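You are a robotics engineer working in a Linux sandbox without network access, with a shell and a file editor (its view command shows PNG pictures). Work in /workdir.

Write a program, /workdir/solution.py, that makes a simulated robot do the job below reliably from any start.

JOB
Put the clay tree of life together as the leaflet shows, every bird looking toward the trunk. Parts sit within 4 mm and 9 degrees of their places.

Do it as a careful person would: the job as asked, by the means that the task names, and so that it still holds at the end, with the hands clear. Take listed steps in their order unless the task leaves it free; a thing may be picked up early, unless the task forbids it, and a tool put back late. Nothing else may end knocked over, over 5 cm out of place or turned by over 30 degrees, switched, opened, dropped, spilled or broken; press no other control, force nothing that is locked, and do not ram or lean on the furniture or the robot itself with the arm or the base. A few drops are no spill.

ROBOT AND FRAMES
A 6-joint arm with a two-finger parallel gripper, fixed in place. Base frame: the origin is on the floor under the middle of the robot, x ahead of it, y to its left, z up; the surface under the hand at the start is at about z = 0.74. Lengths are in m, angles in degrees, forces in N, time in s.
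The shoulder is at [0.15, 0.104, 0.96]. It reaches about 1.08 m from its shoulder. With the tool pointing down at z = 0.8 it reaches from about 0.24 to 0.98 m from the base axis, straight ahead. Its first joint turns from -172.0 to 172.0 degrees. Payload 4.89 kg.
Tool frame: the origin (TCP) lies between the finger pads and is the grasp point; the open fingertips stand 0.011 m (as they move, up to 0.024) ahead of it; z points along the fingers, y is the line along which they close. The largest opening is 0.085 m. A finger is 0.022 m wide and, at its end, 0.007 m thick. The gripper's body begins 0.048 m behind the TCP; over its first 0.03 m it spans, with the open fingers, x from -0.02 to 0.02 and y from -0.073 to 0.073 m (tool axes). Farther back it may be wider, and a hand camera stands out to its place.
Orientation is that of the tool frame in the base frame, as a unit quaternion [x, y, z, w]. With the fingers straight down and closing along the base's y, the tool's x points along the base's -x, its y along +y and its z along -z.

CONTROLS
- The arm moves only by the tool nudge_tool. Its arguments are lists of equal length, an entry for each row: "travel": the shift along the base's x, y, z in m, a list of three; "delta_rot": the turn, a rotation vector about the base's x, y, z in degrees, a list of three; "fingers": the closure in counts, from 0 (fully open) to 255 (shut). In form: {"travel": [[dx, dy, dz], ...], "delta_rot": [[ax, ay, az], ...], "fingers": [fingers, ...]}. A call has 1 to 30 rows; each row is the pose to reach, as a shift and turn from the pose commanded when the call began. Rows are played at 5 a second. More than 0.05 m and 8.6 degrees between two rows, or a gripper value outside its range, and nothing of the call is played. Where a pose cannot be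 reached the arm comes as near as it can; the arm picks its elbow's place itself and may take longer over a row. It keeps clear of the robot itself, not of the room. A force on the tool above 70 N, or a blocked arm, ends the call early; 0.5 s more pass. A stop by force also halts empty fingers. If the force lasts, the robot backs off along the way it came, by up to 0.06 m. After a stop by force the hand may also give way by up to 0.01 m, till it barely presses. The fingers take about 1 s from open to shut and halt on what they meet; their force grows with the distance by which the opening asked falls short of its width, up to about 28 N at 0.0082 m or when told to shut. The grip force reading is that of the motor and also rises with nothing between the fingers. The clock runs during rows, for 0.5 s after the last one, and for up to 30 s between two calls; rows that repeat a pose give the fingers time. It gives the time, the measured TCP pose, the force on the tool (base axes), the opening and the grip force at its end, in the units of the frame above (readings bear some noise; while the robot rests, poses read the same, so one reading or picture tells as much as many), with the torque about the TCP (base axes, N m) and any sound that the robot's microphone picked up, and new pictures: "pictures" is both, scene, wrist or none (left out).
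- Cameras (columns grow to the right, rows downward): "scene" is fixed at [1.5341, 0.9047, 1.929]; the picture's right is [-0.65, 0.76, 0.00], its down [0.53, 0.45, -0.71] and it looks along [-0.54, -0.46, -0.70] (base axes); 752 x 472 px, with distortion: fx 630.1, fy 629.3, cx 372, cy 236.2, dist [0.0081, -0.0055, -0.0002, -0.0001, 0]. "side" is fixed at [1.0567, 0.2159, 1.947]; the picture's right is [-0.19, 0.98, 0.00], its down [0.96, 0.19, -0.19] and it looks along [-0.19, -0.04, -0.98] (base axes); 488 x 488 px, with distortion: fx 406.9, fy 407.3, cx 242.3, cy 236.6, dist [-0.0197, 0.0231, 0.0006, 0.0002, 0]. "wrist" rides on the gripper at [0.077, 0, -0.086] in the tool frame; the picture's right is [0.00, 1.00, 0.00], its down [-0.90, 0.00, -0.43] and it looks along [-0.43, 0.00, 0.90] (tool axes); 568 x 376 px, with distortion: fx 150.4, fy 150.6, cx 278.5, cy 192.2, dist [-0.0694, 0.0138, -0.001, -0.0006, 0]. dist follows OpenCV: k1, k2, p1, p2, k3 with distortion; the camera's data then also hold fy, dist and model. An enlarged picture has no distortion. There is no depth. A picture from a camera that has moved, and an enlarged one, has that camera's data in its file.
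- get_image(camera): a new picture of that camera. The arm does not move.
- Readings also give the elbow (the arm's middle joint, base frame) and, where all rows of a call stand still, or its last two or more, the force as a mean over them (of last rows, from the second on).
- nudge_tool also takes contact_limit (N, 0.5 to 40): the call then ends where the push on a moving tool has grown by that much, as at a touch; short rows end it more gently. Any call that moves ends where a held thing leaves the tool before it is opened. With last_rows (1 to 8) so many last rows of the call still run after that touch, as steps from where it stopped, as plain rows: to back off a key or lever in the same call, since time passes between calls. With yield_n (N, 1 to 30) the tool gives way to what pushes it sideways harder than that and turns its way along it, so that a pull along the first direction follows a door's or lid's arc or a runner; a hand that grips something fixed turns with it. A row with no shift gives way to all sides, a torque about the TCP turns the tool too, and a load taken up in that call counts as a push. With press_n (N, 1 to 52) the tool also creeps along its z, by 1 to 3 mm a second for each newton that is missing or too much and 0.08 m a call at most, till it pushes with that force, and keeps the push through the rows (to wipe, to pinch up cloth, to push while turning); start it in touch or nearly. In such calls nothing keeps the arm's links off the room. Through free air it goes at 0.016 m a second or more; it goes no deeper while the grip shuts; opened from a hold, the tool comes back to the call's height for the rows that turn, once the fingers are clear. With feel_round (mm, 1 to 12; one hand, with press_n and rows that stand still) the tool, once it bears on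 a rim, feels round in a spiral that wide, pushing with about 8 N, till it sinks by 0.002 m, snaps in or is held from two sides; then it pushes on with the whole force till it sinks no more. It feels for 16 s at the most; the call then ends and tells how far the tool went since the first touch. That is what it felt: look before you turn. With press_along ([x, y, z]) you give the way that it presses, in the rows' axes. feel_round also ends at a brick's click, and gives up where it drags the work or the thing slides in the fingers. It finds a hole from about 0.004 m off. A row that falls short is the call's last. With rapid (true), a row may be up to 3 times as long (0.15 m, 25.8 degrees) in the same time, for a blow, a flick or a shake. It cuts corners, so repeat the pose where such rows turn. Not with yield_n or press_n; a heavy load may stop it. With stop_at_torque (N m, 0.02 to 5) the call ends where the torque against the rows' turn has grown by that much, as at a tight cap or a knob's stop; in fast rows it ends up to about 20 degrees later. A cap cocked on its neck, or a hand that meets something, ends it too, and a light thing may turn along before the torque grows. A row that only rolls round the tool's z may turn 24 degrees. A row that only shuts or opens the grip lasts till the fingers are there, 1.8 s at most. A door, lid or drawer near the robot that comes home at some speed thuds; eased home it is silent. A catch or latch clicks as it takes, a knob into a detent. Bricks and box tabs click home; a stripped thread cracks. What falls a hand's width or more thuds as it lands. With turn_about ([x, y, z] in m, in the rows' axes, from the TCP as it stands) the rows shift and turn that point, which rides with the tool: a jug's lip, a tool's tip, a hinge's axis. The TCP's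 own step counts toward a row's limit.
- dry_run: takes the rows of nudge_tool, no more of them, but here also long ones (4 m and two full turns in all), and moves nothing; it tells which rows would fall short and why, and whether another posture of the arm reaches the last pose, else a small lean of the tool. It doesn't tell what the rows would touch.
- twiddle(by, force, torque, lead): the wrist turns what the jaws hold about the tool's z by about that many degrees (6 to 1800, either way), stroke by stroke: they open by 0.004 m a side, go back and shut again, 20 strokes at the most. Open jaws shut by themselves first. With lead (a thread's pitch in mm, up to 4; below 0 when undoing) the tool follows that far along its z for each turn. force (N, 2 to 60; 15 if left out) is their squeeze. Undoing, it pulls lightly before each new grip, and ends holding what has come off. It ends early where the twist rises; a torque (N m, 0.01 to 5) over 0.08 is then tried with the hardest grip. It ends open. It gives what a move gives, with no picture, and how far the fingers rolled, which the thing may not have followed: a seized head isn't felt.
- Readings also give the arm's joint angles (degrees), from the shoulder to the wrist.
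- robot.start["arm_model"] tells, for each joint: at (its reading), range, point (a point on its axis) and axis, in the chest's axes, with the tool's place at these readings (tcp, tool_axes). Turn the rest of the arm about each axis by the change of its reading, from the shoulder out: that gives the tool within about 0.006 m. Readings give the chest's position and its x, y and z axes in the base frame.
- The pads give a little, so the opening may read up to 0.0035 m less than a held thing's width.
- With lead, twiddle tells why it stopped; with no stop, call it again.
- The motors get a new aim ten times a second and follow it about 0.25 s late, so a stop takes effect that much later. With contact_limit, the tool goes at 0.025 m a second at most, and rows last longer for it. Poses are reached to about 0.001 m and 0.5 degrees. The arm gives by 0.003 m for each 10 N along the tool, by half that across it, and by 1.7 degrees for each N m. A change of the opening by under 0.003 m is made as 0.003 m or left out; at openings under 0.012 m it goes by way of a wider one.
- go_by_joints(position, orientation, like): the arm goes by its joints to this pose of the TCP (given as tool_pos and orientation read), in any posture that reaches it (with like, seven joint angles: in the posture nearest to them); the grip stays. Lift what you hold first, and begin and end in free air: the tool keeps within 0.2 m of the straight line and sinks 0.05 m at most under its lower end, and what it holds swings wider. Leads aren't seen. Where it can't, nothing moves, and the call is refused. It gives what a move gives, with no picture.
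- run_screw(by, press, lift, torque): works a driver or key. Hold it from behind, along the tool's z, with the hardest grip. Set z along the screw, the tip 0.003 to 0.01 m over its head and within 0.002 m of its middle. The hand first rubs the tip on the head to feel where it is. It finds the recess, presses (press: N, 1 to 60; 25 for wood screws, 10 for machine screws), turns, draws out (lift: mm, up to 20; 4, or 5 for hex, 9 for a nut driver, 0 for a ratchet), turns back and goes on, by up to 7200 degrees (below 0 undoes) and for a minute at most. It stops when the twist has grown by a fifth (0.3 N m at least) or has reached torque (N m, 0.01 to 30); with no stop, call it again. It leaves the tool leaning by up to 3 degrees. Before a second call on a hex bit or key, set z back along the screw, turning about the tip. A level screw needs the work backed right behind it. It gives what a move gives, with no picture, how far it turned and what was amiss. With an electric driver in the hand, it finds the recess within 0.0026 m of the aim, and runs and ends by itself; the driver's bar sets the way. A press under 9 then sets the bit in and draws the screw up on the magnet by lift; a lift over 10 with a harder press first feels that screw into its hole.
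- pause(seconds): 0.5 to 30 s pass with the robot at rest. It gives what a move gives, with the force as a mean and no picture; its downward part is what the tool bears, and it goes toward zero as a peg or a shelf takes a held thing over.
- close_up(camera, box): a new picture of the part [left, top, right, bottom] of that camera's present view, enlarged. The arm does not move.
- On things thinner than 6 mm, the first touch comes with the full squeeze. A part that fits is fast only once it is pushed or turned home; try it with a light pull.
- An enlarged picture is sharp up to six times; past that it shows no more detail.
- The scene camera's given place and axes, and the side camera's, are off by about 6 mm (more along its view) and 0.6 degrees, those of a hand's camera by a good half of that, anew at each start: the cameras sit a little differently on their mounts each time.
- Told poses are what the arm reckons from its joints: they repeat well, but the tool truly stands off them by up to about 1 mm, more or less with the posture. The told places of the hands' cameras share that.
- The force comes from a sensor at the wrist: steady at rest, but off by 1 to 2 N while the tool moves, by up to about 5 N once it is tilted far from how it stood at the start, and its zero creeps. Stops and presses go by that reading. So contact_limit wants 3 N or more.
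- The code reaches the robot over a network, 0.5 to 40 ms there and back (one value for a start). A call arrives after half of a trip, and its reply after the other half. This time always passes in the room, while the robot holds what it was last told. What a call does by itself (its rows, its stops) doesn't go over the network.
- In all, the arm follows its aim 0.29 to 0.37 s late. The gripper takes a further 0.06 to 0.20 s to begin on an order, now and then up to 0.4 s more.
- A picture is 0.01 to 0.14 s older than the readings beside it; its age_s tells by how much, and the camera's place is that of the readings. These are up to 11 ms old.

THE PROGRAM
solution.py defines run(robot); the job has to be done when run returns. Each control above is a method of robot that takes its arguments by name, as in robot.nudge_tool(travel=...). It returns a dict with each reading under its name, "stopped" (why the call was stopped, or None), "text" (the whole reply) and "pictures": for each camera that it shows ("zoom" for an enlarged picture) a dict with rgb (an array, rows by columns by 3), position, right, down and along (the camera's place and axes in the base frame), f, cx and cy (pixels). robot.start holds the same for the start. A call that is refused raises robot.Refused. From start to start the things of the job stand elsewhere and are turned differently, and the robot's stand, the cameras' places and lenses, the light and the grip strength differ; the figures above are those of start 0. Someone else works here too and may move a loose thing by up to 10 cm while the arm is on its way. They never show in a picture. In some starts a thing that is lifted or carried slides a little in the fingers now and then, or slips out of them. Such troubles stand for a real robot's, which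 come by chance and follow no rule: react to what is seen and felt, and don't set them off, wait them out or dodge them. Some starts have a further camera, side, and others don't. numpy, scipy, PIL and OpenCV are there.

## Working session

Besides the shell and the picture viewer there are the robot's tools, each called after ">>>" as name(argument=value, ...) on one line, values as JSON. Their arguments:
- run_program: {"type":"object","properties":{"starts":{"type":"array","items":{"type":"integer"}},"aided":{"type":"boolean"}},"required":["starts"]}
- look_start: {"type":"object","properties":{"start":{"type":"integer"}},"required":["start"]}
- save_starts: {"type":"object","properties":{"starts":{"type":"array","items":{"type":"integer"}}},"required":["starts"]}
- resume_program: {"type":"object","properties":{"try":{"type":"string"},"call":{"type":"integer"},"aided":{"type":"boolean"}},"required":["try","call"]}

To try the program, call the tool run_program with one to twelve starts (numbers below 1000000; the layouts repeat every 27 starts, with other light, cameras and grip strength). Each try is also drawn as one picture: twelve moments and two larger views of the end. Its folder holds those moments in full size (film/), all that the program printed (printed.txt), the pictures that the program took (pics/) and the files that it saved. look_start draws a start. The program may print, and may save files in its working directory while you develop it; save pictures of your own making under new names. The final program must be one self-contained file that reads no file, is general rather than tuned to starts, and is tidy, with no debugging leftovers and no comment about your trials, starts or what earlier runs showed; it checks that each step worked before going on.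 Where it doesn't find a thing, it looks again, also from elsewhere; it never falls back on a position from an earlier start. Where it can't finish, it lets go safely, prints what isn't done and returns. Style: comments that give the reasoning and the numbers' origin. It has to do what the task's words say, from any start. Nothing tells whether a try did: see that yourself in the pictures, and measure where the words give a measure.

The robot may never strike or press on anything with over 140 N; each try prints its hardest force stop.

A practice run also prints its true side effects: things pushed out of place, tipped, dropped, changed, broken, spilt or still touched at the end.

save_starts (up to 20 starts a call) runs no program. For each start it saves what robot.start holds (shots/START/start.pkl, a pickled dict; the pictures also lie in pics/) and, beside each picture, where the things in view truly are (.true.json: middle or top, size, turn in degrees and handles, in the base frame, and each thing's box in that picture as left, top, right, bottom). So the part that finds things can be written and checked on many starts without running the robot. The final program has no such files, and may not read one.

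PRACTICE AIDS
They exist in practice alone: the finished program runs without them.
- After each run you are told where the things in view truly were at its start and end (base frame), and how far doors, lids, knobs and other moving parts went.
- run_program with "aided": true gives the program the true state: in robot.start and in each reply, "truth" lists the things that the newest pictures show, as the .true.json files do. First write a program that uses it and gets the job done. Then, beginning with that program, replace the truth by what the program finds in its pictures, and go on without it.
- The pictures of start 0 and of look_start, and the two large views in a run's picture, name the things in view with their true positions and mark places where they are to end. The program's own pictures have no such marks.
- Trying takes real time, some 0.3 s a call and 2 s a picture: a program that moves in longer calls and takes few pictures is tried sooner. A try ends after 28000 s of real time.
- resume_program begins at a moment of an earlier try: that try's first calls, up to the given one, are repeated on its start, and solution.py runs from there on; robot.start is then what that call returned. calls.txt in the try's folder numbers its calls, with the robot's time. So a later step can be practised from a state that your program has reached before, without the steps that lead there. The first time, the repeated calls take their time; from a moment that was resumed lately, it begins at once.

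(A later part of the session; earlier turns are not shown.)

```bash
cd /workdir/dev; cat p6_plan.py p7_arm.py
```

```text
# ---------------------------------------------------------------------------
# Planning: clearances, routes, viewpoints and grasps
# ---------------------------------------------------------------------------

LIFT = 90 * MM  # clears the tallest loose part (79 mm), wherever it may have been moved to
SNUG = 1.5 * MM  # the least clearance accepted beside the fingers


class Room:
    """Clearances between the robot and the things in a scene."""

    CAP = 22 * MM  # more room than this is all the same

    def __init__(self, scene, shoulder, *skip):
        self.scene, self.shoulder = scene, shoulder
        shapes = scene.shapes(*skip)
        # The leaflet is measured less well than the parts, so a copy 3 mm before it pads it.
        shapes += [(shape, place @ pose((0, -2 * MM, 2 * MM))) for shape, place in scene.screens()]
        self.cloud = np.vstack([apply(place, shape.points) for shape, place in shapes]).astype(np.float32)
        self.cloud = self.cloud[np.argsort(-self.cloud[:, 2])]
        self.depths, self.known = -self.cloud[:, 2], {}

    def above(self, height):
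        return self.cloud[:np.searchsorted(self.depths, np.float32(-height))]

    def around(self, shape, place):
        """The points that come near a shape's box, in the shape's frame."""
        points = self.above(apply(place, shape.centre + CORNERS * (shape.high - shape.centre))[:, 2].min() - self.CAP)
        local = apply(np.float32(inverse(place)), points)
        x, y, z = (abs(local - shape.centre) < shape.high - shape.centre + self.CAP).T
        return local[x & y & z]

    def for_arm(self, posture):
        """The links' clearance. As their model is rough, the last 15 mm count for a third."""
        gaps = [posture.links[3:, :, 2].min() - 0.045 - self.scene.level]
        for (start, end), radius in zip(posture.links, posture.RADII):
            points = self.above(min(start[2], end[2]) - radius - self.CAP - 10 * MM) - start
            share = np.clip(points @ (end - start) / np.sum((end - start) ** 2), 0, 1)
            gaps.append(np.sqrt(((points - share[:, None] * (end - start)) ** 2).sum(1).min(initial=1)) - radius)
        return max(min(gaps) - 10 * MM, min(gaps) / 3)

    def at(self, tool, opening, held=None):
        """The least clearance at a pose; below 0 if the arm cannot take it. `held` is the
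        shape in the hand and its pose in the tool frame."""
        posture = Posture(tool, self.shoulder)
        if not posture.valid:
            return -1
        hand = hand_shape(round(opening / MM))
        corners = apply(tool, hand.corners)
        gap = min((corners[:, 2] - self.scene.ground(corners, -1.5 * MM)).min() + MM, self.CAP)
        if gap > 0:
            gap = min(gap, hand.gap(self.around(hand, tool)))
        if gap > 0:
            gap = min(gap, self.for_arm(posture))
        if gap > 0 and held:
            shape, points = held[0], self.around(held[0], tool @ held[1])
            outside = np.maximum(np.maximum(shape.low - points, points - shape.high), 0)
            gap = min(gap, np.linalg.norm(outside, axis=1).min(initial=1))
        return gap

    def along(self, tool, opening, way):
        """The least clearance between a pose and the end of a shift from it."""
        key = np.round(np.r_[tool[:3].ravel(), opening, way] * 2000).astype(int).tobytes()
            gap = self.CAP
            for share in (0, 1, 0.1, 0.22, 0.38, 0.56, 0.77):
                if gap >= SNUG:
                    gap = min(gap, self.at(shifted(tool, way * share), opening))
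            self.known[key] = gap

    def lowest(self, tool, opening, held=None):
        """The height over the board of the lowest point of the hand and its load."""
        heights = [apply(tool, hand_shape(round(opening / MM)).corners)[:, 2].min()]
        heights += [apply(tool @ held[1], held[0].points[::5])[:, 2].min()] if held else []
        return min(heights) - self.scene.level

    def route(self, start, goal, opening, held):
        """Closely spaced poses from start to goal, or None. The joints move evenly, which
        keeps them in range, while the shoulder lifts the arm as far as is needed."""
        first, last = (Posture(tool, self.shoulder).angles for tool in (start, goal))
        ends = [0.7 * self.at(tool, opening, held) - 0.5 * MM for tool in (start, goal)]
        floor = min([self.lowest(tool, opening, held) for tool in (start, goal)] + [LIFT]) - 6 * MM
        share = np.linspace(0, 1, 121)[:, None]
        for rise in (0, 2, 5, 9, 14, 20, 28, 38, 50):
            angles = first + (last - first) * share ** 2 * (3 - 2 * share)
            angles[:, 1:2] -= rise * np.sin(np.pi * share)
            path = [tool_at(a, self.shoulder) for a in angles]
            gone = np.cumsum([0] + [np.dot(apart(a, b), (1, 2 * MM)) for a, b in zip(path, path[1:])])
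            # Near its ends a route may be as tight as they are.
            need = np.minimum(np.minimum(ends[0] + 0.15 * gone, ends[1] + 0.15 * (gone[-1] - gone)), 20 * MM)
            checks = np.unique(gone // (15 * MM), return_index=True)[1][1:]
            if all(self.lowest(path[i], opening, held) > floor and self.at(path[i], opening, held) > max(need[i], 0)
                   for i in checks[np.argsort(checks % 7)]):
                return path[:-1] + [goal]
        return None

    def viewpoints(self, point, distance, azimuth, zenith, camera, opening):
        """Tool poses from which the point is in sight, nearest to a wanted direction first.
        The point is put 18 degrees off the tool's axis: there the fingers do not hide it."""
        options = [(abs(turned) / 45 + abs(lean - zenith) / 15 + 2 * abs(scale - 1), turned, lean, scale)
                   for turned in range(-165, 181, 15) for lean in range(5, 61, 5) for scale in (1, 1.2, 1.45)]
        for _, turned, lean, scale in sorted(options):
            frame = rotation(Z * (azimuth + turned + 180))
            axes, toward_eye = frame @ rotation(Y * (18 - lean)) @ DOWN, frame @ rotation(Y * -lean) @ Z
            tool = pose(point + toward_eye * distance * scale - axes @ camera, axes)
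            if self.lowest(tool, opening) > LIFT and self.at(tool, opening) > 15 * MM:
                yield tool


class Grasp:
    """A pose of the tool in a part's frame. The tool is turned by `azimuth` about the part's
    axis and pitched about its own y; a pitch above 0 raises the camera's side."""

    def __init__(self, shape, hold, azimuth, pitch, depth, aside, cost):
        height, _, width, _, _, self.manner = hold
        axes = rotation(Z * azimuth) @ rotation(Y * pitch) @ DOWN
        self.shape, self.width, self.azimuth, self.pitch, self.cost = shape, width * MM, azimuth, pitch, cost
        self.tool = pose(Z * height * MM - axes @ (aside * MM, 0, tip_length(self.width) - depth * MM), axes)
        # On the tree the camera has to look down on the joint, not along the bough.
        self.for_tree = self.manner == FIRM and -15 <= pitch <= 40

    def holds_at(self, width):
        """Whether the fingers, shut to this width, may have the part as planned."""
        return 0.7 * self.width - MM < width < self.opening - 6 * MM

    def opening(self):
        """The opening that passes the part with 4.5 mm to spare on each side; None if the
        hand would meet the part anywhere but at the hold."""
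        points = apply(inverse(self.tool), self.shape.points)
        if self.manner != SWIVEL:
            shut = hand_shape(round(self.width / MM) + 3)
            return self.width + 9 * MM if shut.gap(points) > 0.5 * MM else None
        x, y = abs(points[:, :2].T)
        passed = (points[:, 2] < tip_length(self.width)) & (x < 30 * MM) & (y < self.width / 2 + 16 * MM)
        return max(2 * y[passed].max(), self.width) + 9 * MM


@functools.lru_cache(None)
def grasps(kind, sideways=False):
    """All grasps of a kind, the best first: along its axis, or across it to shift a part that
    lies, and in the middle of the pads. A corner of the pads keeps a pitched hand off the ground."""
    found = []
    for hold in kind.holds:
        _, depth, _, directions, cost, manner = hold
        azimuths = sorted({(side * d + back) % 360 for d in directions for side in (1, -1) for back in (0, 180)})
        leans = range(-70, 71, 10)
        pitches = [(0, lean) for lean in leans]
        if sideways:
            pitches = [(side, lean) for side in (90, -90) for lean in leans if manner != SWIVEL]
        for azimuth, (side, lean) in itertools.product(azimuths, pitches):
            pads = [(depth, 0, 0)]
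            if sideways or abs(lean) > 15:
                pads += [(4, 0, 0.4), (4, 4, 0.6), (4, -4, 0.6), (3, 7.5, 1), (3, -7.5, 1)]
            found += [Grasp(kind.shape, hold, azimuth, side + lean, deep, aside, cost + abs(lean) / 30 + extra)
                      for deep, aside, extra in pads]
    return sorted(found, key=lambda grasp: grasp.cost)


class Move:
    """How a thing gets to a goal pose: the grasp, and the way out of its present place."""

    def __init__(self, cost, thing, grasp, way, goal):
        self.cost, self.thing, self.grasp, self.way, self.goal = cost, thing, grasp, way, goal


def crowding(gap):
    """The cost of a clearance; none from 4 mm on."""
    return np.inf if gap < SNUG else max(4 - gap / MM, 0) * 0.6


class Planner:
    """Plans moves of one thing."""

    def __init__(self, scene, shoulder, thing):
        self.scene, self.shoulder, self.thing = scene, shoulder, thing
        self.with_it, self.without = Room(scene, shoulder), Room(scene, shoulder, thing)

    def access(self, grasp):
        """(cost, way) of getting at the thing: from straight above or, if something hangs
        over it, along the fingers."""
        tool = self.thing.place @ grasp.tool
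        if not Posture(tool, self.shoulder).valid or grasp.opening is None:
            return np.inf, None
        shut = self.without.at(tool, grasp.width)
        ways = [(0, Z * (LIFT + self.scene.level - self.scene.ground(self.thing.centre, 10 * MM)))]
        if shut < SNUG:
            return np.inf, None
        if angle(tool[:3, 2], -Z) > 15:
            ways.append((2, 0.11 * unit(Z * 0.2 - tool[:3, 2])))
        for extra, way in ways:
            gap = min(shut, self.with_it.along(tool, grasp.opening, way))
            held = (self.thing.shape, inverse(grasp.tool))
            if gap >= SNUG and self.without.at(shifted(tool, way), grasp.width, held) > SNUG:
                return extra + crowding(gap), way
        return np.inf, None

    def best(self, options, goals, rise=lambda grasp: LIFT, limit=np.inf):
        """The cheapest move, or None. `goals` gives the (cost, pose) pairs open to a grasp."""
        best = None
        for grasp in options:
            if grasp.cost >= limit:
                break
            cost, way = self.access(grasp)
            if way is None:
                continue
            roll = Posture(self.thing.place @ grasp.tool, self.shoulder).angles[5]
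            cost += grasp.cost + abs(roll) / 900
            for extra, goal in goals(grasp):
                tool = goal @ grasp.tool
                total = cost + extra + abs(Posture(tool, self.shoulder).angles[5] - roll) / 900
                if total < limit:
                    gap = self.without.along(tool, grasp.opening, Z * rise(grasp))
                    total += crowding(min(gap, self.without.at(tool, grasp.width)) if gap >= SNUG else gap)
                if total < limit:
                    best, limit = Move(total, self.thing, grasp, way, goal), total - 0.05
        return best

    def onto_tree(self, slot):
        """A move straight into the slot. The goal is given as a pose on the tree as it stands."""
        kind, seat = self.thing.kind, slot.seat()

        def goals(grasp):
            first = 0 if kind.symmetry else -grasp.azimuth  # a round part goes on with the fingers beside the bough
            return [(0, seat @ turn(Z, first + back)) for back in range(0, 360, kind.symmetry or 180)]

        return self.best([g for g in grasps(kind) if g.for_tree], goals, lambda grasp: hover_height(kind, grasp), 3.5)

    def free_spots(self, radius, count=4):
        """Places on the board with room all round, in easy reach and not under the boughs to come."""
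        points = apply(self.scene.board, np.insert(pixel_grid((-0.38, -0.12), (0.39, 0.13), 0.02).reshape(-1, 2), 2, 0, 1))
        free = cKDTree(self.without.cloud[::4, :2]).query(points[:, :2])[0]
        foot = next(t.place for t in self.scene.things if t.kind.name == 'foot')
        x, y, _ = abs(apply(inverse(foot), points).T)
        beside_tree = np.hypot(np.maximum(x - 0.15, 0), y)
        reach = np.linalg.norm((points - self.shoulder)[:, :2], axis=1)
        merit = (np.minimum(free - radius, 0.05) + np.minimum(beside_tree, 0.13) / 2 - np.maximum(reach - 0.72, 0) / 3
                 - np.linalg.norm(points - self.thing.centre, axis=1) / 50)
        spots = []
        for i in np.argsort(-merit):
            if free[i] > radius + 12 * MM and beside_tree[i] > 0.065 and len(spots) < count:
                spots += [points[i]] * all(np.linalg.norm(points[i] - other) > 0.07 for other in spots)
        return spots

    def stands_free(self, place):
        points = apply(place, self.thing.shape.points[::7])
        return np.isinf(self.footprints.query(points[:, :2], distance_upper_bound=12 * MM)[0]).all()

    def footprints(self):
        return cKDTree(self.without.cloud[::3, :2])

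    def onto_board(self):
        """A move that stands the thing upright at a free spot, to be taken anew from there."""
        bough = 'bough' in self.thing.kind.name
        spots = self.free_spots(18 * MM if bough else np.hypot(*self.thing.shape.points[:, :2].T).max(), 8 if bough else 4)

        @functools.lru_cache(None)
        def goals(azimuth):
            places = [(rank / 10, pose(spot) @ turn(Z, yaw - azimuth))
                      for rank, spot in enumerate(spots) for yaw in range(0, 360, 15 if bough else 45)]
            return [(cost, place) for cost, place in places if not bough or self.stands_free(place)]

        return self.best(grasps(self.thing.kind), lambda grasp: goals(grasp.azimuth))

    def turned_over_board(self):
        """A move that lays a lying thing down again where, and turned so that, it can be stood up."""
        thing, start = self.thing, self.thing.place
        for spot, yaw in itertools.product(self.free_spots(thing.shape.radius, 2), (0, 90, 270, 45, 315, 180)):
            goal = turn(Z, heading(self.shoulder - spot) + yaw - heading(start[:3, 2])) @ pose(axes=start[:3, :3])
            goal = self.scene.rested(thing.shape, shifted(goal, spot - apply(goal, thing.shape.centre)))
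            move = self.best(grasps(thing.kind, True), lambda grasp: [(0, goal)])
            if move:
                there = Thing(thing.kind, goal)
                if Planner(self.scene.later([thing], [there]), self.shoulder, there).onto_board():
                    return move
        return None

    def can_grasp(self, limit=np.inf):
        return any(grasp.cost + self.access(grasp)[0] < limit for grasp in grasps(self.thing.kind) if grasp.cost < limit)


def hover_height(kind, grasp):
    """How far over its seat a part waits: above its neighbours (45 mm), and so high that
    the fingers are clear of it when they come back there."""
    return max(52 * MM, kind.shape.high[2] - apply(grasp.tool, Z * tip_length(grasp.width))[2] + 14 * MM)


# ---------------------------------------------------------------------------
# Driving the arm
# ---------------------------------------------------------------------------

class Mishap(Exception):
    """A step went wrong in a way that a new look and a new try may mend."""


class Arm:
    ROW_TURN = 7  # degrees; a row may turn 8.6
    LEG = 17  # rows to a leg, so that no call turns the tool by more than 120 degrees

    def __init__(self, robot):
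        self.robot, start = robot, robot.start
        self.note(start)
        self.aim, self.closure = self.tool, 0
        self.shoulder = np.add(start['chest position'], start['arm_model']['point'][0])
        self.lens = start['pictures'].get('wrist') or robot.get_image(camera='wrist')['pictures']['wrist']
        self.mount = inverse(self.tool) @ View(self.lens).told
        self.correction = np.eye(4)  # the error of the camera's mount
        self.grey = np.full(3, 160, np.float32)

    def note(self, reply):
        self.tool = pose(reply['tool_pos'], Rotation.from_quat(reply['orientation']).as_matrix())
        self.width, self.force = reply['width'], np.array(reply['contact_force'])

    def play(self, poses, **options):
        """Sends one call, and returns why it stopped early or None. Rows count from the pose
        last commanded, which is not told: `aim` tracks it, drawn gently toward the readings."""
        steps = [(p[:3, 3] - self.aim[:3, 3], rotation_vector(p[:3, :3] @ self.aim[:3, :3].T)) for p in poses]
        reply = self.robot.nudge_tool(travel=[shift.tolist() for shift, _ in steps],
                                      delta_rot=[turned.tolist() for _, turned in steps],
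                                      fingers=[self.closure] * len(poses), **options)
        self.note(reply)
        self.aim = self.tool if reply['stopped'] else between(poses[-1], self.tool, 0.3)
        return reply['stopped']

    def follow(self, path, pace=0.04):
        """Moves through free air, `pace` metres to a row, easing in and out and settling at the end."""
        path = [self.aim] + list(path)
        gone = np.cumsum([0] + [max(d / pace, a / self.ROW_TURN, 1e-6) for d, a in map(apart, path, path[1:])])
        legs = np.linspace(0, gone[-1], int(gone[-1] // self.LEG) + 2)
        for start, end in zip(legs, legs[1:]):
            count = int(np.ceil(end - start)) + 2
            speeds = np.minimum(np.minimum(np.arange(1, count + 1), np.arange(count, 0, -1)), 3)
            marks = np.interp(start + (end - start) * np.cumsum(speeds) / speeds.sum(), gone, range(len(path)))
            below = np.minimum(marks.astype(int), len(path) - 2)
            rows = [between(path[i], path[i + 1], mark - i) for i, mark in zip(below, marks)]
            stopped = self.play(rows + rows[-1:] * (2 if end == legs[-1] else 0))
            if stopped:
                raise Mishap(f'a move was stopped: {stopped}')

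    def feel(self, goal, step, limit):
        """Goes straight to a pose in short rows; returns why it stopped, as at a touch of `limit` N."""
        start = self.aim
        count = int(np.ceil(apart(start, goal)[0] / step + 0.01))
        rows = [between(start, goal, (i + 1) / count) for i in range(count)] + [goal]
        for first in range(0, len(rows), 30):
            stopped = self.play(rows[first:first + 30], contact_limit=limit)
            if stopped:
                return stopped
        return None

    def home_in(self, goal):
        """Gets to a pose within 0.4 mm sideways if it can. The joints stick over steps under
        about 1 mm, so a miss is mended by going up and coming anew."""
        self.follow([goal], 0.015)
        for _ in range(3):
            if np.linalg.norm((self.tool - goal)[:2, 3]) > 0.4 * MM:
                self.follow([shifted(goal, Z * 6 * MM), goal], 0.005)

    def prepare_fingers(self, opening):
        """Sets the opening that the fingers take during the next move; 0 is the hardest grip."""
        self.closure = int(np.interp(opening / MM, WIDTHS, CLOSURES))

    def move_fingers(self, opening):
        self.prepare_fingers(opening)
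        self.play([self.aim] * 2)

    def look(self, points, load=None):
        """An enlarged picture from the hand's camera that takes in these points."""
        lens, size = self.lens, np.array(self.lens['rgb'].shape[1::-1])
        local = apply(inverse(self.tool @ self.mount @ self.correction), points)
        local = np.c_[np.clip(local[:, :2] / np.maximum(local[:, 2:], 0.02), -1.3, 1.3), np.ones(len(local))]
        matrix = np.array([[lens['f'], 0, lens['cx']], [0, lens['fy'], lens['cy']], [0, 0, 1]])
        pixels = cv2.projectPoints(local, np.zeros(3), np.zeros(3), matrix, np.array(lens['dist'], float))[0][:, 0]
        middle = np.clip((pixels.max(0) + pixels.min(0)) / 2, 20, size - 20)
        half = np.maximum(np.ptp(pixels, axis=0), size / 6) / 2  # past six times it shows no more
        box = np.r_[np.maximum(middle - half, 0), np.minimum(middle + half, size)]
        view = View(self.robot.close_up(camera='wrist', box=[int(round(edge)) for edge in box])['pictures']['zoom'])
        view.camera, view.hand, view.grey = view.told @ self.correction, view.told @ inverse(self.mount), self.grey
        view.screens = [(hand_shape(round(self.width / MM)), view.hand)]
        view.screens += [(load[0], view.hand @ load[1])] if load else []
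        return view
```

```bash
cd /workdir/dev; cat p8_job.py
```

```text
# ---------------------------------------------------------------------------
# The job
# ---------------------------------------------------------------------------

class GiveUp(Exception):
    """Nothing more can be tried."""


def cube(point, half):
    return point + CORNERS * half


class Job:
    TABLE = 0.74  # as told; the foot later gives the board's true level

    def __init__(self, robot):
        self.robot, self.arm = robot, Arm(robot)
        self.scene = Scene(pose((2, 0, self.TABLE + BOARD_THICKNESS)))
        self.root = Slot('foot', None, 0, 0, 0)
        self.steps = leaflet_steps(self.root)
        self.held, self.grip = None, None  # the thing in the fingers, and its pose in the tool frame
        self.thought_ahead = set()

    # ----- Getting about -----

    @property
    def load(self):
        return self.held and (self.held.shape, self.grip)

    def room(self):
        return Room(self.scene, self.arm.shoulder, self.held)

    def planner(self, thing, scene=None):
        return Planner(scene or self.scene, self.arm.shoulder, thing)

    def travel(self, goal, opening=None):
        """Goes to a pose in free air, if need be by way of poses above both ends. False if there is no way."""
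        arm, room = self.arm, self.room()
        widths = {arm.width, opening or arm.width}
        for up, down in itertools.product((0, 0.05, 0.13), repeat=2):
            start, end = shifted(arm.aim, Z * up), shifted(goal, Z * down)
            if min(room.at(tool, max(widths), self.load) for tool in (start, end)) < 0:
                continue
            path = room.route(start, end, max(widths), self.load)
            if path:
                if opening:
                    arm.prepare_fingers(opening)
                arm.follow(path + [goal], 0.03 if self.held else 0.045)
                return True
        return False

    def go(self, goal, opening=None):
        if not self.travel(goal, opening):
            raise Mishap('there is no free way for the hand')

    def look_from(self, point, distance, azimuth, zenith, points):
        """A list with one view of the points, taken from about that direction; empty if there is no such place."""
        arm = self.arm
        opening = arm.width if self.held else WIDTHS[-1] * MM
        places = self.room().viewpoints(point, distance, azimuth, zenith, arm.mount[:3, 3], opening)
        for tool in itertools.islice(places, 6):
            if self.travel(tool, None if self.held else opening):
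                return [arm.look(points, self.load)]
        return []

    # ----- Finding things -----

    def overview(self, round_=0):
        """Views of the whole board and the table round it; each round looks from other sides."""
        board = self.scene.board
        plans = ([(x, 0, 90, 15) for x in (-0.36, -0.12, 0.12, 0.36)],
                 [(x, 0, 90 - 70 * np.sign(x), 25) for x in (-0.48, -0.27, -0.09, 0.09, 0.27, 0.48)],
                 [(x, -0.05, 90 + 90 * np.sign(x), 38) for x in (-0.5, -0.3, -0.05, 0.05, 0.3, 0.5)])
        plan = plans[round_ % 3][::1 if apply(inverse(board), self.arm.tool[:3, 3])[0] < 0 else -1]
        return [view for x, y, azimuth, zenith in plan for view in
                self.look_from(apply(board, (x, y, 0)), 0.43, heading(board[:3, 0]) + azimuth, zenith,
                               apply(board, (x, y, 0) + CORNERS * (0.19, 0.23, 0)))]

    def locate_board(self):
        """From the fixed cameras or, failing that, with the hand's camera from high above."""
        level, arm = self.scene.level, self.arm
        views = [View(picture) for name, picture in self.robot.start['pictures'].items() if name != 'wrist']
        for pan in (None, 0, 40, -40):
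            if pan is not None:
                self.go(shifted(turn(Z, pan) @ pose((0.55, 0, 0.25), DOWN), arm.shoulder))
                views.append(View(self.robot.get_image(camera='wrist')['pictures']['wrist']))
            board = find_board(views, level)
            if board is not None:
                return board
        raise GiveUp('the board was not found')

    def views_round_foot(self):
        foot, ahead = self.root.thing, heading(self.scene.board[:3, 1])
        sides = ((-140, 28), (-70, 8), (0, 25), (70, 8), (140, 25))
        sides = sides[::1 if Posture(self.arm.tool, self.arm.shoulder).angles[5] > 0 else -1]
        return [view for turned, zenith in sides for view in
                self.look_from(foot.centre, 0.24, ahead + turned, zenith, cube(foot.centre, (0.065, 0.065, 0.03)))]

    def first_survey(self):
        """Finds the board, the leaflet and the foot, sets the camera right on the foot, and finds the parts."""
        arm, scene = self.arm, self.scene
        arm.follow([shifted(arm.aim, Z * max(self.TABLE + 0.38 - arm.aim[2, 3], 0))])  # above the leaflet
        scene.board = self.locate_board()
        for round_ in range(3):
            views = self.overview(round_)
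            arm.grey[:] = board_grey(views, scene.board)
            self.fit_board(views)
            scene.search(views, [self.root.kind])
            if scene.things:
                break
        else:
            raise GiveUp('the foot was not found')
        foot = self.root.thing = scene.things[0]
        foot.slot = self.root
        scene.search(views, [KINDS['tall trunk']])  # the only part that the hand might meet meanwhile
        close = self.views_round_foot()
        foot.place, arm.correction = calibrate(foot.shape, foot.place, close, arm.correction)
        foot.place = tenon_direction(upright(foot.place), close)
        for view in views:
            view.camera = view.told @ arm.correction
        scene.board[2, 3] = foot.place[2, 3]
        self.fit_board(views)
        scene.things = [foot]
        scene.search(views, scene.missing())
        for round_ in (1, 2):
            if scene.missing():
                scene.search(self.overview(round_), scene.missing())

    def fit_board(self, views):
        scene = self.scene
        info = trust((30, 30, 0.01), (0.01, 0.01, 3))
        scene.board = fit(BOARD, scene.board, views, scene.screens(), (25, 12, 6, 3), info=info).place
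        scene.leaflet = find_leaflet(views, scene.board).place

    def survey(self):
        """Looks the table over again, after something has moved or fallen."""
        scene = self.scene
        for round_ in range(3):
            views = self.overview(round_)
            if round_ == 0:
                scene.drop_vanished(views)
            scene.search(views, scene.missing())
            if not scene.missing():
                return

    def inspect(self, thing):
        """Settles what a doubtful thing is and how it lies, from two sides."""
        scene, half = self.scene, thing.shape.radius + 25 * MM
        toward = heading(self.arm.shoulder - thing.centre)
        distance = max(0.22, 2.2 * thing.shape.radius)
        views = [view for turned in (-50, 50) for view in
                 self.look_from(thing.centre, distance, toward + turned, 32, cube(thing.centre, (half, half, 0.02)))]
        scene.things.remove(thing)
        merit, place = scene.find_one(thing.kind, scene.clues(views), thing.centre)
        if merit < 0.68:
            scene.phantoms.append(thing)
            raise Mishap(f'what looked like the {thing.kind.name} is not')
        thing.place, thing.views, thing.doubtful = place, views, False
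        scene.things.append(thing)

    def confirm(self, thing):
        """Measures a thing from where the hand waits over it."""
        scene, kind = self.scene, thing.kind
        half = min(thing.shape.radius, 0.11) + 12 * MM
        view = self.arm.look(cube(thing.centre, (half, half, thing.shape.centre[2])))
        others, standing = scene.later([thing]), thing.tilt < 2
        clues = others.clues([view])
        spins = np.arange(0, kind.symmetry or 1, 180 if 'bough' in kind.name else 45) if standing else [0]
        merit, place = highest(others.judge(thing.shape, thing.place @ turn(Z, spin), clues, others.shapes(),
                                            (5, 3, 2, 1), standing) for spin in spins)
        if merit < 0.8:
            scene.things.remove(thing)
            raise Mishap(f'the {kind.name} is no longer where it was')
        if not standing:
            place = scene.settle(thing.shape, place, [view] + thing.views, others.shapes(), (2, 1), False).place
        thing.place = place
        if scene.missing() and scene.has_stranger(view):
            raise Mishap(f'something has come near the {kind.name}')

    # ----- Taking and setting down -----

    def take(self, move):
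        """Picks the thing up. False if it turned out to stand so that the move needs a new plan."""
        arm, thing, grasp = self.arm, move.thing, move.grasp
        planned = thing.place
        self.go(shifted(planned @ grasp.tool, move.way), grasp.opening)
        self.confirm(thing)
        distance, turned = apart(planned, thing.place)
        if distance > 5 * MM or turned > 15 or self.planner(thing).access(grasp)[1] is None:
            return False
        tool = thing.place @ grasp.tool
        arm.follow([shifted(tool, move.way)], 0.01)
        if arm.feel(tool, 4 * MM, 4) and apart(arm.tool, tool)[0] > 2 * MM:
            arm.follow([shifted(tool, move.way)], 0.02)
            self.scene.things.remove(thing)
            raise Mishap(f'the hand met something on its way to the {thing.kind.name}')
        grip = inverse(arm.tool) @ thing.place
        arm.move_fingers(0)
        if not grasp.holds_at(arm.width):
            arm.move_fingers(grasp.opening)
            arm.follow([shifted(tool, move.way)], 0.02)
            self.scene.things.remove(thing)
            raise Mishap(f'the fingers missed the {thing.kind.name}')
        self.held, self.grip, thing.views = thing, grip, []
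        arm.follow([shifted(arm.aim, move.way)], 0.012)
        return True

    def look_at_load(self, points=()):
        """Measures how the thing sits in the fingers, in a view that takes in these points too."""
        arm, shape = self.arm, self.held.shape
        near = shape.points[abs(shape.points[:, 0]) < 0.055][::7]
        view = arm.look(np.vstack([apply(arm.tool @ self.grip, 1.15 * (near - shape.centre) + shape.centre), *points]))
        expected, others = view.hand @ self.grip, []
        firm = fit(shape, expected, [view], others, (2, 1), info=trust((1, 0.5, 0.5), (0.7, 0.7, 3), view.hand))
        free = fit(shape, expected, [view], others, (8, 5, 3, 2, 1), info=trust((5, 1, 4), (3, 10, 12), view.hand))
        found = free if free.agreement > firm.agreement + 0.04 else firm
        self.grip = inverse(view.hand) @ found.place
        view.screens.append((shape, found.place))
        if found.agreement < 0.35:
            raise Mishap(f'the {self.held.kind.name} is not in the fingers as it should be')
        return view

    def let_go(self, grasp, rise):
        arm, thing = self.arm, self.held
        thing.place = arm.tool @ self.grip
        arm.move_fingers(grasp.opening)
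        self.held = None
        arm.follow([shifted(arm.aim, Z * rise)], 0.012)

    def set_down(self, move):
        """Puts the thing in the fingers on the board."""
        arm, scene, thing = self.arm, self.scene, self.held
        self.go(shifted(move.goal @ inverse(self.grip), Z * LIFT))
        spot = apply(move.goal, thing.shape.centre)
        view = self.look_at_load([cube(spot, (0.03, 0.03, 0))])
        if scene.later([thing]).has_stranger(view):
            raise Mishap('the place for it is no longer free')
        tool = move.goal @ inverse(self.grip)
        arm.follow([shifted(tool, Z * LIFT)], 0.01)
        if not arm.feel(shifted(tool, Z * 4 * MM), 4 * MM, 4):
            arm.feel(shifted(tool, -Z * 3 * MM), 0.6 * MM, 3)
        if arm.tool[2, 3] > tool[2, 3] + 5 * MM:
            arm.follow([shifted(tool, Z * LIFT)], 0.02)
            raise Mishap('the place for it is no longer free')
        self.let_go(move.grasp, LIFT)
        thing.place = scene.rested(thing.shape, thing.place if thing.tilt > 30 else upright(thing.place))
        self.confirm(thing)

    # ----- Building -----

    def measure_seat(self, slot, view):
        """Refits the part below a slot."""
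        below = slot.parent.thing
        others = self.scene.shapes(below, self.held)
        info = trust((1.5, 1.5, 0.5), (0.5, 0.7, 1.5), below.place)
        found = fit(below.shape, below.place, [view], others, (5, 3, 2, 1), info=info)
        if found.agreement < 0.35:
            raise Mishap(f'the {below.kind.name} is no longer where it was')
        below.place = found.place

    def mount(self, move, slot):
        """Puts the thing in the fingers into its slot."""
        arm, thing, grasp = self.arm, self.held, move.grasp
        way_round = turn(Z, heading((inverse(slot.seat()) @ move.goal)[:3, 0]))
        height = hover_height(thing.kind, grasp)
        for x, y, _ in [(0, 0, 0)] * 2 + circle(0.9, 6):
            seat = slot.seat()
            tool = seat @ way_round @ inverse(self.grip)
            # A pitched hand waits back along its fingers, or the part would hide its seat.
            if not (grasp.pitch > 0 and self.travel(shifted(tool, tool[:3, 2] * height / tool[2, 2]))):
                self.go(shifted(tool, Z * height))
            view = self.look_at_load([cube(seat[:3, 3], (0.022, 0.022, 0.012))])
            self.measure_seat(slot, view)
            seat = slot.seat()
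            tool, axis = shifted(seat @ way_round @ inverse(self.grip), np.array([x, y, 0]) * MM), seat[:3, 2]
            if self.room().along(tool, grasp.opening, axis * height) < 0.5 * MM:
                raise Mishap(f'the {thing.kind.name} has slid too far in the fingers')
            arm.follow([shifted(tool, axis * height)], 0.015)
            if self.insert(tool, axis, slot):
                break
            arm.follow([shifted(tool, axis * height)], 0.015)
        else:
            raise Mishap(f'the {thing.kind.name} would not go in')
        self.let_go(grasp, height)
        thing.slot, slot.thing = slot, thing
        self.check(slot, [arm.look(cube(thing.centre, np.minimum(thing.shape.radius, 0.09) * np.array([1, 1, 0.5])))])

    def insert(self, tool, axis, slot):
        """Lowers the part onto its joint; True if it went all the way."""
        arm = self.arm
        lever = np.linalg.norm((slot.seat() - self.root.thing.place)[:2, 3])
        arm.home_in(shifted(tool, axis * (slot.depth + 2 * MM)))
        arm.feel(shifted(tool, -axis * 1.0 * MM), 0.8 * MM, np.interp(lever, (0.05, 0.135), (8, 4)))
        return (arm.tool - tool)[:3, 3] @ axis < 2.5 * MM

    def check(self, slot, views):
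        """Measures a part on the tree against its seat."""
        thing, seat = slot.thing, slot.seat()
        info = trust((1.5, 1.5, 1), (1, 1, 3), thing.place)
        found = fit(thing.shape, thing.place, views, self.scene.shapes(thing), (4, 2, 1), info=info)
        thing.place = found.place
        if found.agreement < 0.45:
            slot.thing = None
            self.scene.things.remove(thing)
            raise Mishap(f'the {thing.kind.name} does not sit right')

    def shift(self, things):
        """Moves one of these things to a free place on the board; False if none can be moved."""
        moves = [self.planner(thing).onto_board() for thing in things]
        if not any(moves):
            moves = [self.planner(thing).turned_over_board() for thing in things if thing.tilt > 30]
        if not any(moves):
            return False
        move = min(filter(None, moves), key=lambda move: move.cost)
        if self.take(move):
            self.set_down(move)
        return True

    def endangered(self):
        """The loose parts that the tree would bar the way to by the time of their turn."""
        found = []
        for thing in self.scene.loose():
            last = max(i for i, slot in enumerate(self.steps) if slot.kind is thing.kind)
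            tree = [Thing(slot.kind, slot.seat()) for slot in self.steps[:last] if slot.thing is None]
            scene = self.scene.later([other for other in self.scene.loose() if other is not thing], tree)
            if thing not in self.thought_ahead and not self.planner(thing, scene).can_grasp(4):
                found.append(thing)
        return found

    def advance(self, slot):
        """Does the next thing that brings a part into this slot."""
        scene = self.scene
        for thing in scene.loose():
            if thing.doubtful:
                return self.inspect(thing)
        if 'trunk' in slot.kind.name:
            for thing in self.endangered():
                if self.shift([thing]):
                    return
        things = scene.loose(slot.kind)
        if not things:
            raise Mishap(f'the {slot.kind.name} was not found')
        moves = [self.planner(thing).onto_tree(slot) for thing in things]
        if any(moves):
            move = min(filter(None, moves), key=lambda move: move.cost)
            if self.take(move):
                self.mount(move, slot)
                print(f'Placed the {slot.kind.name}.')
        elif not self.shift(things):
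            raise GiveUp(f'the {slot.kind.name} cannot be taken')

    def recover(self):
        if self.held:
            raise GiveUp('holding')
        self.survey()

    def build(self):
        self.first_survey()
        for _ in range(60):
            slot = next((slot for slot in self.steps if slot.thing is None), None)
            if slot is None:
                return
            try:
                self.advance(slot)
            except Mishap as mishap:
                print(f'Looking again: {mishap}.')
                self.recover()
        raise GiveUp('too many tries')


def run(robot):
    job = Job(robot)
    try:
        job.build()
    except (GiveUp, Mishap) as reason:
        print(f'Not done: {reason}.')
```

```bash
cd /workdir/dev; cat hooks.py hooks_meas.py rv.py make.py core.py t_plan.py
```

```text
# ======================= development hooks (not in the final file) =======================
import pickle, time, traceback
LOG=dict(views=[],events=[]); JOB=[None]; TRUTH=[None]
def _f(v,k=1000,n=1): return '('+','.join(f'{x*k:.{n}f}' for x in np.ravel(v))+')'
def _rel(a,b):
    d=inverse(a)@b; return _f(d[:3,3])+_f(rotation_vector(d),1)
def say(*a):
    with open('log.txt','a') as f: print(f'[{_T[0]:6.1f}]',*a,file=f)
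_T=[0]; TAG=['']; SLOT=[None]
_note=Arm.note
def note(self,reply):
    _note(self,reply); _T[0]=reply.get('t',0); self.reply=reply
    txt=reply.get('text','')
    for w in ('click','thud','crack','sound','snap'):
        if w in txt: say('   TEXT',[l for l in txt.splitlines() if w in l]); break
Arm.note=note
_look=Arm.look
def look(self,points,load=None):
    v=_look(self,points,load); v.n=len(LOG['views']); J=JOB[0]
    LOG['views'].append(dict(rgb=cv2.imencode('.png',v.rgb)[1],f=v.f,centre=v.centre,told=v.told,camera=v.camera,hand=v.hand,grey=v.grey.copy(),width=self.width,t=_T[0],tag=TAG[0],force=self.force,tool=self.tool,slot=SLOT[0] and J.steps.index(SLOT[0]),slots=[J.scene.things.index(x.thing) if x.thing in J.scene.things else None for x in J.steps],
        things=[(t.kind.name,t.place,t.slot is not None) for t in J.scene.things],board=J.scene.board.copy(),leaflet=J.scene.leaflet,held=J.held and (J.held.kind.name,J.grip,J.scene.things.index(J.held) if J.held in J.scene.things else -1)))
    return v
Arm.look=look
_feel=Arm.feel
def feel(self,goal,step,limit):
    a=self.tool; r=_feel(self,goal,step,limit)
    say(f'   feel from {_f((a-goal)[:3,3])} to {_f((self.tool-goal)[:3,3])} F{_f(self.force,1)}',(r or '')[:60]); return r
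Arm.feel=feel
_mf=Arm.move_fingers
def mf(self,o):
    _mf(self,o); say(f'   fingers {o*1000:.0f} -> {self.width*1000:.1f} F{_f(self.force,1)}')
Arm.move_fingers=mf
_fit=fit
FITS=[]
def fit(shape,place,views,*a,**k):
    r=_fit(shape,place,views,*a,**k); FITS.append((r,place)); del FITS[:-6]; return r
def wrapm(cls,name,before=None,after=None):
    orig=getattr(cls,name)
    def w(self,*a,**k):
        c=before(self,*a,**k) if before else None
        try: r=orig(self,*a,**k)
        except Exception as e:
            if after: after(self,c,e,*a,**k)
            raise
        if after: after(self,c,r,*a,**k)
        return r
    setattr(cls,name,w)
def _things(J): return '; '.join(f'{t.kind.name}{_f(t.centre,1,3)}{t.tilt:.0f}{"?"*bool(t.doubtful)}' for t in J.scene.loose())+' MISSING '+str([k.name for k in J.scene.missing()])
def _nv(): return f'v{len(LOG["views"])-1}'
wrapm(Job,'first_survey',None,lambda J,c,r:say('survey',_nv(),'corr',_rel(np.eye(4),J.arm.correction),'foot',J.root.thing and _f(J.root.thing.place[:3,3],1,4),J.root.thing and round(heading(J.root.thing.place[:3,0]),1),_things(J)))
wrapm(Job,'survey',None,lambda J,c,r:say('resurvey',_nv(),_things(J)))
wrapm(Job,'inspect',lambda J,t:t.place,lambda J,c,r,t:say('inspect',_nv(),t.kind.name,_rel(c,t.place),f'tilt {t.tilt:.0f}',r or ''))
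wrapm(Job,'take',lambda J,m:say(f'TAKE {m.thing.kind.name} at {_f(m.thing.centre,1,3)} cost {m.cost:.1f} az {m.grasp.azimuth} pitch {m.grasp.pitch} w {m.grasp.width*1000:.0f} manner {m.grasp.manner}'))
_judge=Scene.judge; MER=[]
def judge(self,*a,**k):
    r=_judge(self,*a,**k); MER.append(round(float(r[0]),2)); del MER[:-8]; return r
Scene.judge=judge
wrapm(Job,'confirm',lambda J,t:(MER.clear(),t.place)[1],lambda J,c,r,t:say('   confirm',_nv(),_rel(c,t.place),MER,r or ''))
wrapm(Job,'look_at_load',lambda J,*a:J.grip,lambda J,c,r,*a:say('   load',_nv(),_rel(c,J.grip),' | '.join(f'{f.agreement:.2f}/{f.count} {_rel(p,f.place)}' for f,p in FITS[-2:]),f'w {J.arm.width*1000:.1f}'))
wrapm(Job,'measure_seat',lambda J,s,v:s.seat(),lambda J,c,r,s,v:say('   seat',_rel(c,s.seat()),f'{FITS[-1][0].agreement:.2f}/{FITS[-1][0].count}','tilt',_f(swing(Z,s.seat()[:3,2]),1)))
wrapm(Job,'check',lambda J,s,v:s.thing.place,lambda J,c,r,s,v:say('   check',_nv(),'moved',_rel(c,FITS[-1][0].place),'off seat',_rel(s.seat(),FITS[-1][0].place),f'{FITS[-1][0].agreement:.2f}/{FITS[-1][0].count}'))
wrapm(Job,'mount',lambda J,m,s:SLOT.__setitem__(0,s),lambda J,c,r,m,s:SLOT.__setitem__(0,None))
_print=print
def print(*a,**k):
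    _print(*a,**k)
    if 'file' not in k: say('>>',*a)
_init=Job.__init__
def init(self,robot):
    _init(self,robot); JOB[0]=self
Job.__init__=init
_run=run
def run(robot):
    try: _run(robot)
    except Exception: print(traceback.format_exc())
    finally:
        J=JOB[0]; LOG['things']=[(t.kind.name,t.place,t.slot is not None) for t in J.scene.things]
        pickle.dump(LOG,open('views.pkl','wb')); say('cpu',time.process_time())

DONE=set()
def ring(J,point,pts,tag,up):
    arm=J.arm; home=arm.aim
    for a in (90,180,270):
        tool=shifted(pose(point)@turn(Z,a)@pose(-point)@home,Z*0)
        if J.room().at(tool,arm.width,J.load)>4*MM and J.travel(tool):
            TAG[0]=f'{tag}{a}'; arm.look(pts(),None); TAG[0]=''
    J.go(home)
_ms=Job.measure_seat
def ms(self,slot,view):
    LOG['views'][view.n]['tag']='seat0'
    _ms(self,slot,view)
    if slot not in DONE and not MISS(self):
        DONE.add(slot); seat=slot.seat(); sh=self.held.shape; near=sh.points[abs(sh.points[:,0])<0.055][::7]
        ring(self,seat[:3,3],lambda:np.vstack([apply(self.arm.tool@self.grip,near),cube(seat[:3,3],(0.022,0.022,0.012))]),'seat',0)
Job.measure_seat=ms
_ck=Job.check
def ck(self,slot,views):
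    LOG['views'][views[0].n]['tag']='check0'
    _ck(self,slot,views); t=slot.thing
    if not MISS(self): ring(self,t.place[:3,3],lambda:cube(t.centre,np.minimum(t.shape.radius,0.09)*np.array([1,1,0.5])),'check',0)
Job.check=ck
def MISS(J): return int(J.robot.start['tool_pos'][0]*1e4) in (5467,5603,5602,5466)
_ins=Job.insert; TRIED={}
def ins(self,tool,axis,slot):
    n=TRIED[slot]=TRIED.get(slot,0)+1; i=self.steps.index(slot); seat=slot.seat()
    miss=MISS(self) and n==1
    if miss:
        d=seat[:3,i%2]*(1.2 if i%4<2 and i in(0,1,8,9) else 2.6)*MM; say('   DELIBERATE',_f(d)); tool=shifted(tool,d)
    r=_ins(self,tool,axis,slot)
    TAG[0]='pre_miss' if miss else f'pre_{r}'; self.arm.look(cube(seat[:3,3]+Z*0.015,(0.06,0.06,0.02)),None); TAG[0]=''
    say('   pre',_nv(),r)
    return r and not miss
Job.insert=ins
from core import *
class RV(View):
    def __init__(s,d):
        s.rgb=cv2.imdecode(d['rgb'],1); s.f=d['f']; s.centre=d['centre']; s.told=d['told']; s.camera=d['camera']; s.hand=d['hand']; s.grey=d['grey']
        s.size=np.array(s.rgb.shape[1::-1]); s.screens=[(hand_shape(round(d['width']/MM)),s.hand)]; s.d=d
    def scene(s):
        sc=Scene(s.d['board']); sc.leaflet=s.d['leaflet']; sc.things=[Thing(KINDS[k],p) for k,p,_ in s.d['things']]
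        for t,(_,_,on) in zip(sc.things,s.d['things']): t.slot=True if on else None
        if s.d['held']: s.held=sc.things[s.d['held'][2]]; s.held.place=s.hand@s.d['held'][1]
        return sc
_c={}
def rv(run,n):
    if run not in _c: _c[run]=pickle.load(open(glob.glob(f'/workdir/runs/{run}*')[0]+'/views.pkl','rb'))
    return RV(_c[run]['views'][n])
def over(v,k=1):
    im=cv2.resize(v.rgb,None,fx=k,fy=k,interpolation=cv2.INTER_CUBIC); sc=v.scene(); sh=sc.shapes()
    for i,(s,p) in enumerate(sh):
        if s is LEAFLET: continue
        o=outline(v,s,p,v.screens+sh[:i]+sh[i+1:],60)
        if o is None: continue
        for q in o[0]: cv2.circle(im,tuple(int(round(a*4)) for a in (q+0.5)*k-0.5),2,(255,0,255),-1,cv2.LINE_AA,2)
    return im
if __name__=='__main__':
    L=[]
    for a in sys.argv[2:]:
        run,ns=a.split(':')
        for n in ns.split(','):
            raw=n.endswith('r'); v=rv(run,int(n.rstrip('r'))); L.append(dict(rgb=v.rgb if raw else over(v),name=f'{run} v{n} t={v.d["t"]:.0f}'))
    sheet(L,'/tmp/m.png',int(sys.argv[1]),crop=False)
import sys
from devlib import src
parts=['p1_geom.py','p2a_colours.py','p2_shapes.py','p3_vision.py','p4_body.py','p5_scene.py','p6_plan.py','p7_arm.py','p8_job.py']
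import os
if os.path.exists('p0_head.py'): parts.insert(0,'p0_head.py')
text=''.join(open(p).read() for p in parts+sys.argv[1:])
compile(text,'solution.py','exec'); open('/workdir/solution.py','w').write(text); print(text.count('\n'),'lines')
from devlib import *
exec(src('p1_geom.py','p2a_colours.py','p2_shapes.py','p3_vision.py','p4_body.py','p5_scene.py','p6_plan.py','p7_arm.py','p8_job.py'))
from sheet import sheet
def truth(s):
    seen={}
    for f in sorted(glob.glob(f'/workdir/shots/{s}/pics/*.true.json')):
        for t in json.load(open(f))['things']: seen[(t['name'],tuple(t['centre']))]=t
    return list(seen.values())
def draw(v,items,k=1):
    im=cv2.resize(v.rgb,None,fx=k,fy=k,interpolation=cv2.INTER_CUBIC)
    for sh,pl in items:
        o=outline(v,sh,pl,v.screens,60)
        if o is None: continue
        for p in o[0]: cv2.circle(im,tuple(int(round(a*4)) for a in (p+0.5)*k-0.5),2,(255,0,255),-1,cv2.LINE_AA,2)
    return im
from core import *
SH=np.array([0.06,0,0.96])
rng=np.random.default_rng(0); worst=0
for _ in range(200):
    a=np.array([0,10,82,0,0,0])+rng.uniform(-1,1,6)*(100,60,55,60,60,160)
    p=Posture(tool_at(a,SH),SH)
    if p.valid: worst=max(worst,abs(p.angles-a).max()) if abs(p.angles-a).max()<5 else worst
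print('fk/ik',worst)
D={**pickle.load(open('sa.pkl','rb')),**pickle.load(open('sb.pkl','rb'))}
def early(sc,steps,now):
    for t in sc.loose():
        mine=[s for s in steps if s.kind is t.kind and s.thing is None][-1]
        extra=[Thing(s.kind,s.seat()) for s in steps[:steps.index(mine)] if s.thing is None]
        if not Planner(sc.later([u for u in sc.loose() if u is not t],extra),SH,t).can_grasp(4):
            t0=time.time();P=Planner(sc,SH,t); m=P.onto_board() or (t.tilt>30 and P.turned_over_board())
            print('EARLY',t.kind.name,round(t.tilt),m and (round(m.cost,1),m.grasp.azimuth,m.grasp.pitch,m.grasp.width,m.grasp.manner,np.round(apply(inverse(sc.board),m.goal[:3,3]),2)),round(time.time()-t0,1))
            if m: t.place=m.goal
for s in map(int,sys.argv[1:]):
    b,lf,th=D[s]; sc=Scene(b); sc.leaflet=lf; sc.things=[Thing(KINDS[k],p) for k,p in th]
    root=Slot('foot',None,0,0,0); root.thing=sc.things[0]; root.thing.slot=root
    print('--- layout',s)
    steps=leaflet_steps(root)
    for slot in steps:
        t0=time.time(); log=[]
        for attempt in range(4):
            if attempt==0 and 'trunk' in slot.kind.name: early(sc,steps,slot)
            ms=[m for m in (Planner(sc,SH,t).onto_tree(slot) for t in sc.loose(slot.kind)) if m]
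            if ms:
                m=min(ms,key=lambda m:m.cost); g=m.grasp
                log.append(f'TREE c={m.cost:.1f} az={g.azimuth} p={g.pitch} w={g.width*1000:.0f} roll {Posture(m.thing.place@g.tool,SH).angles[5]:.0f}>{Posture(m.goal@g.tool,SH).angles[5]:.0f}')
                m.thing.place=slot.seat(); m.thing.slot=slot; slot.thing=m.thing; break
            ms=[m for m in (Planner(sc,SH,t).onto_board() for t in sc.loose(slot.kind)) if m]; tag='BOARD'
            if not ms:
                ms=[m for m in (Planner(sc,SH,t).turned_over_board() for t in sc.loose(slot.kind) if t.tilt>30) if m]; tag='TURN'
            if not ms: log.append('STUCK'); break
            m=min(ms,key=lambda m:m.cost); g=m.grasp
            log.append(f'{tag} c={m.cost:.1f} az={g.azimuth} p={g.pitch} w={g.width*1000:.0f} m={g.manner} tilt={m.thing.tilt:.0f} r={np.linalg.norm((m.thing.centre-SH)[:2]):.2f}')
            m.thing.place=m.goal
        if slot.thing is None:
            t=sc.loose(slot.kind)[0]; log.append(str(np.round(apply(inverse(b),t.centre),3))); t.place=slot.seat(); t.slot=slot; slot.thing=t
        print(f'{slot.kind.name:14s} {time.time()-t0:5.1f}s',' | '.join(log))
```

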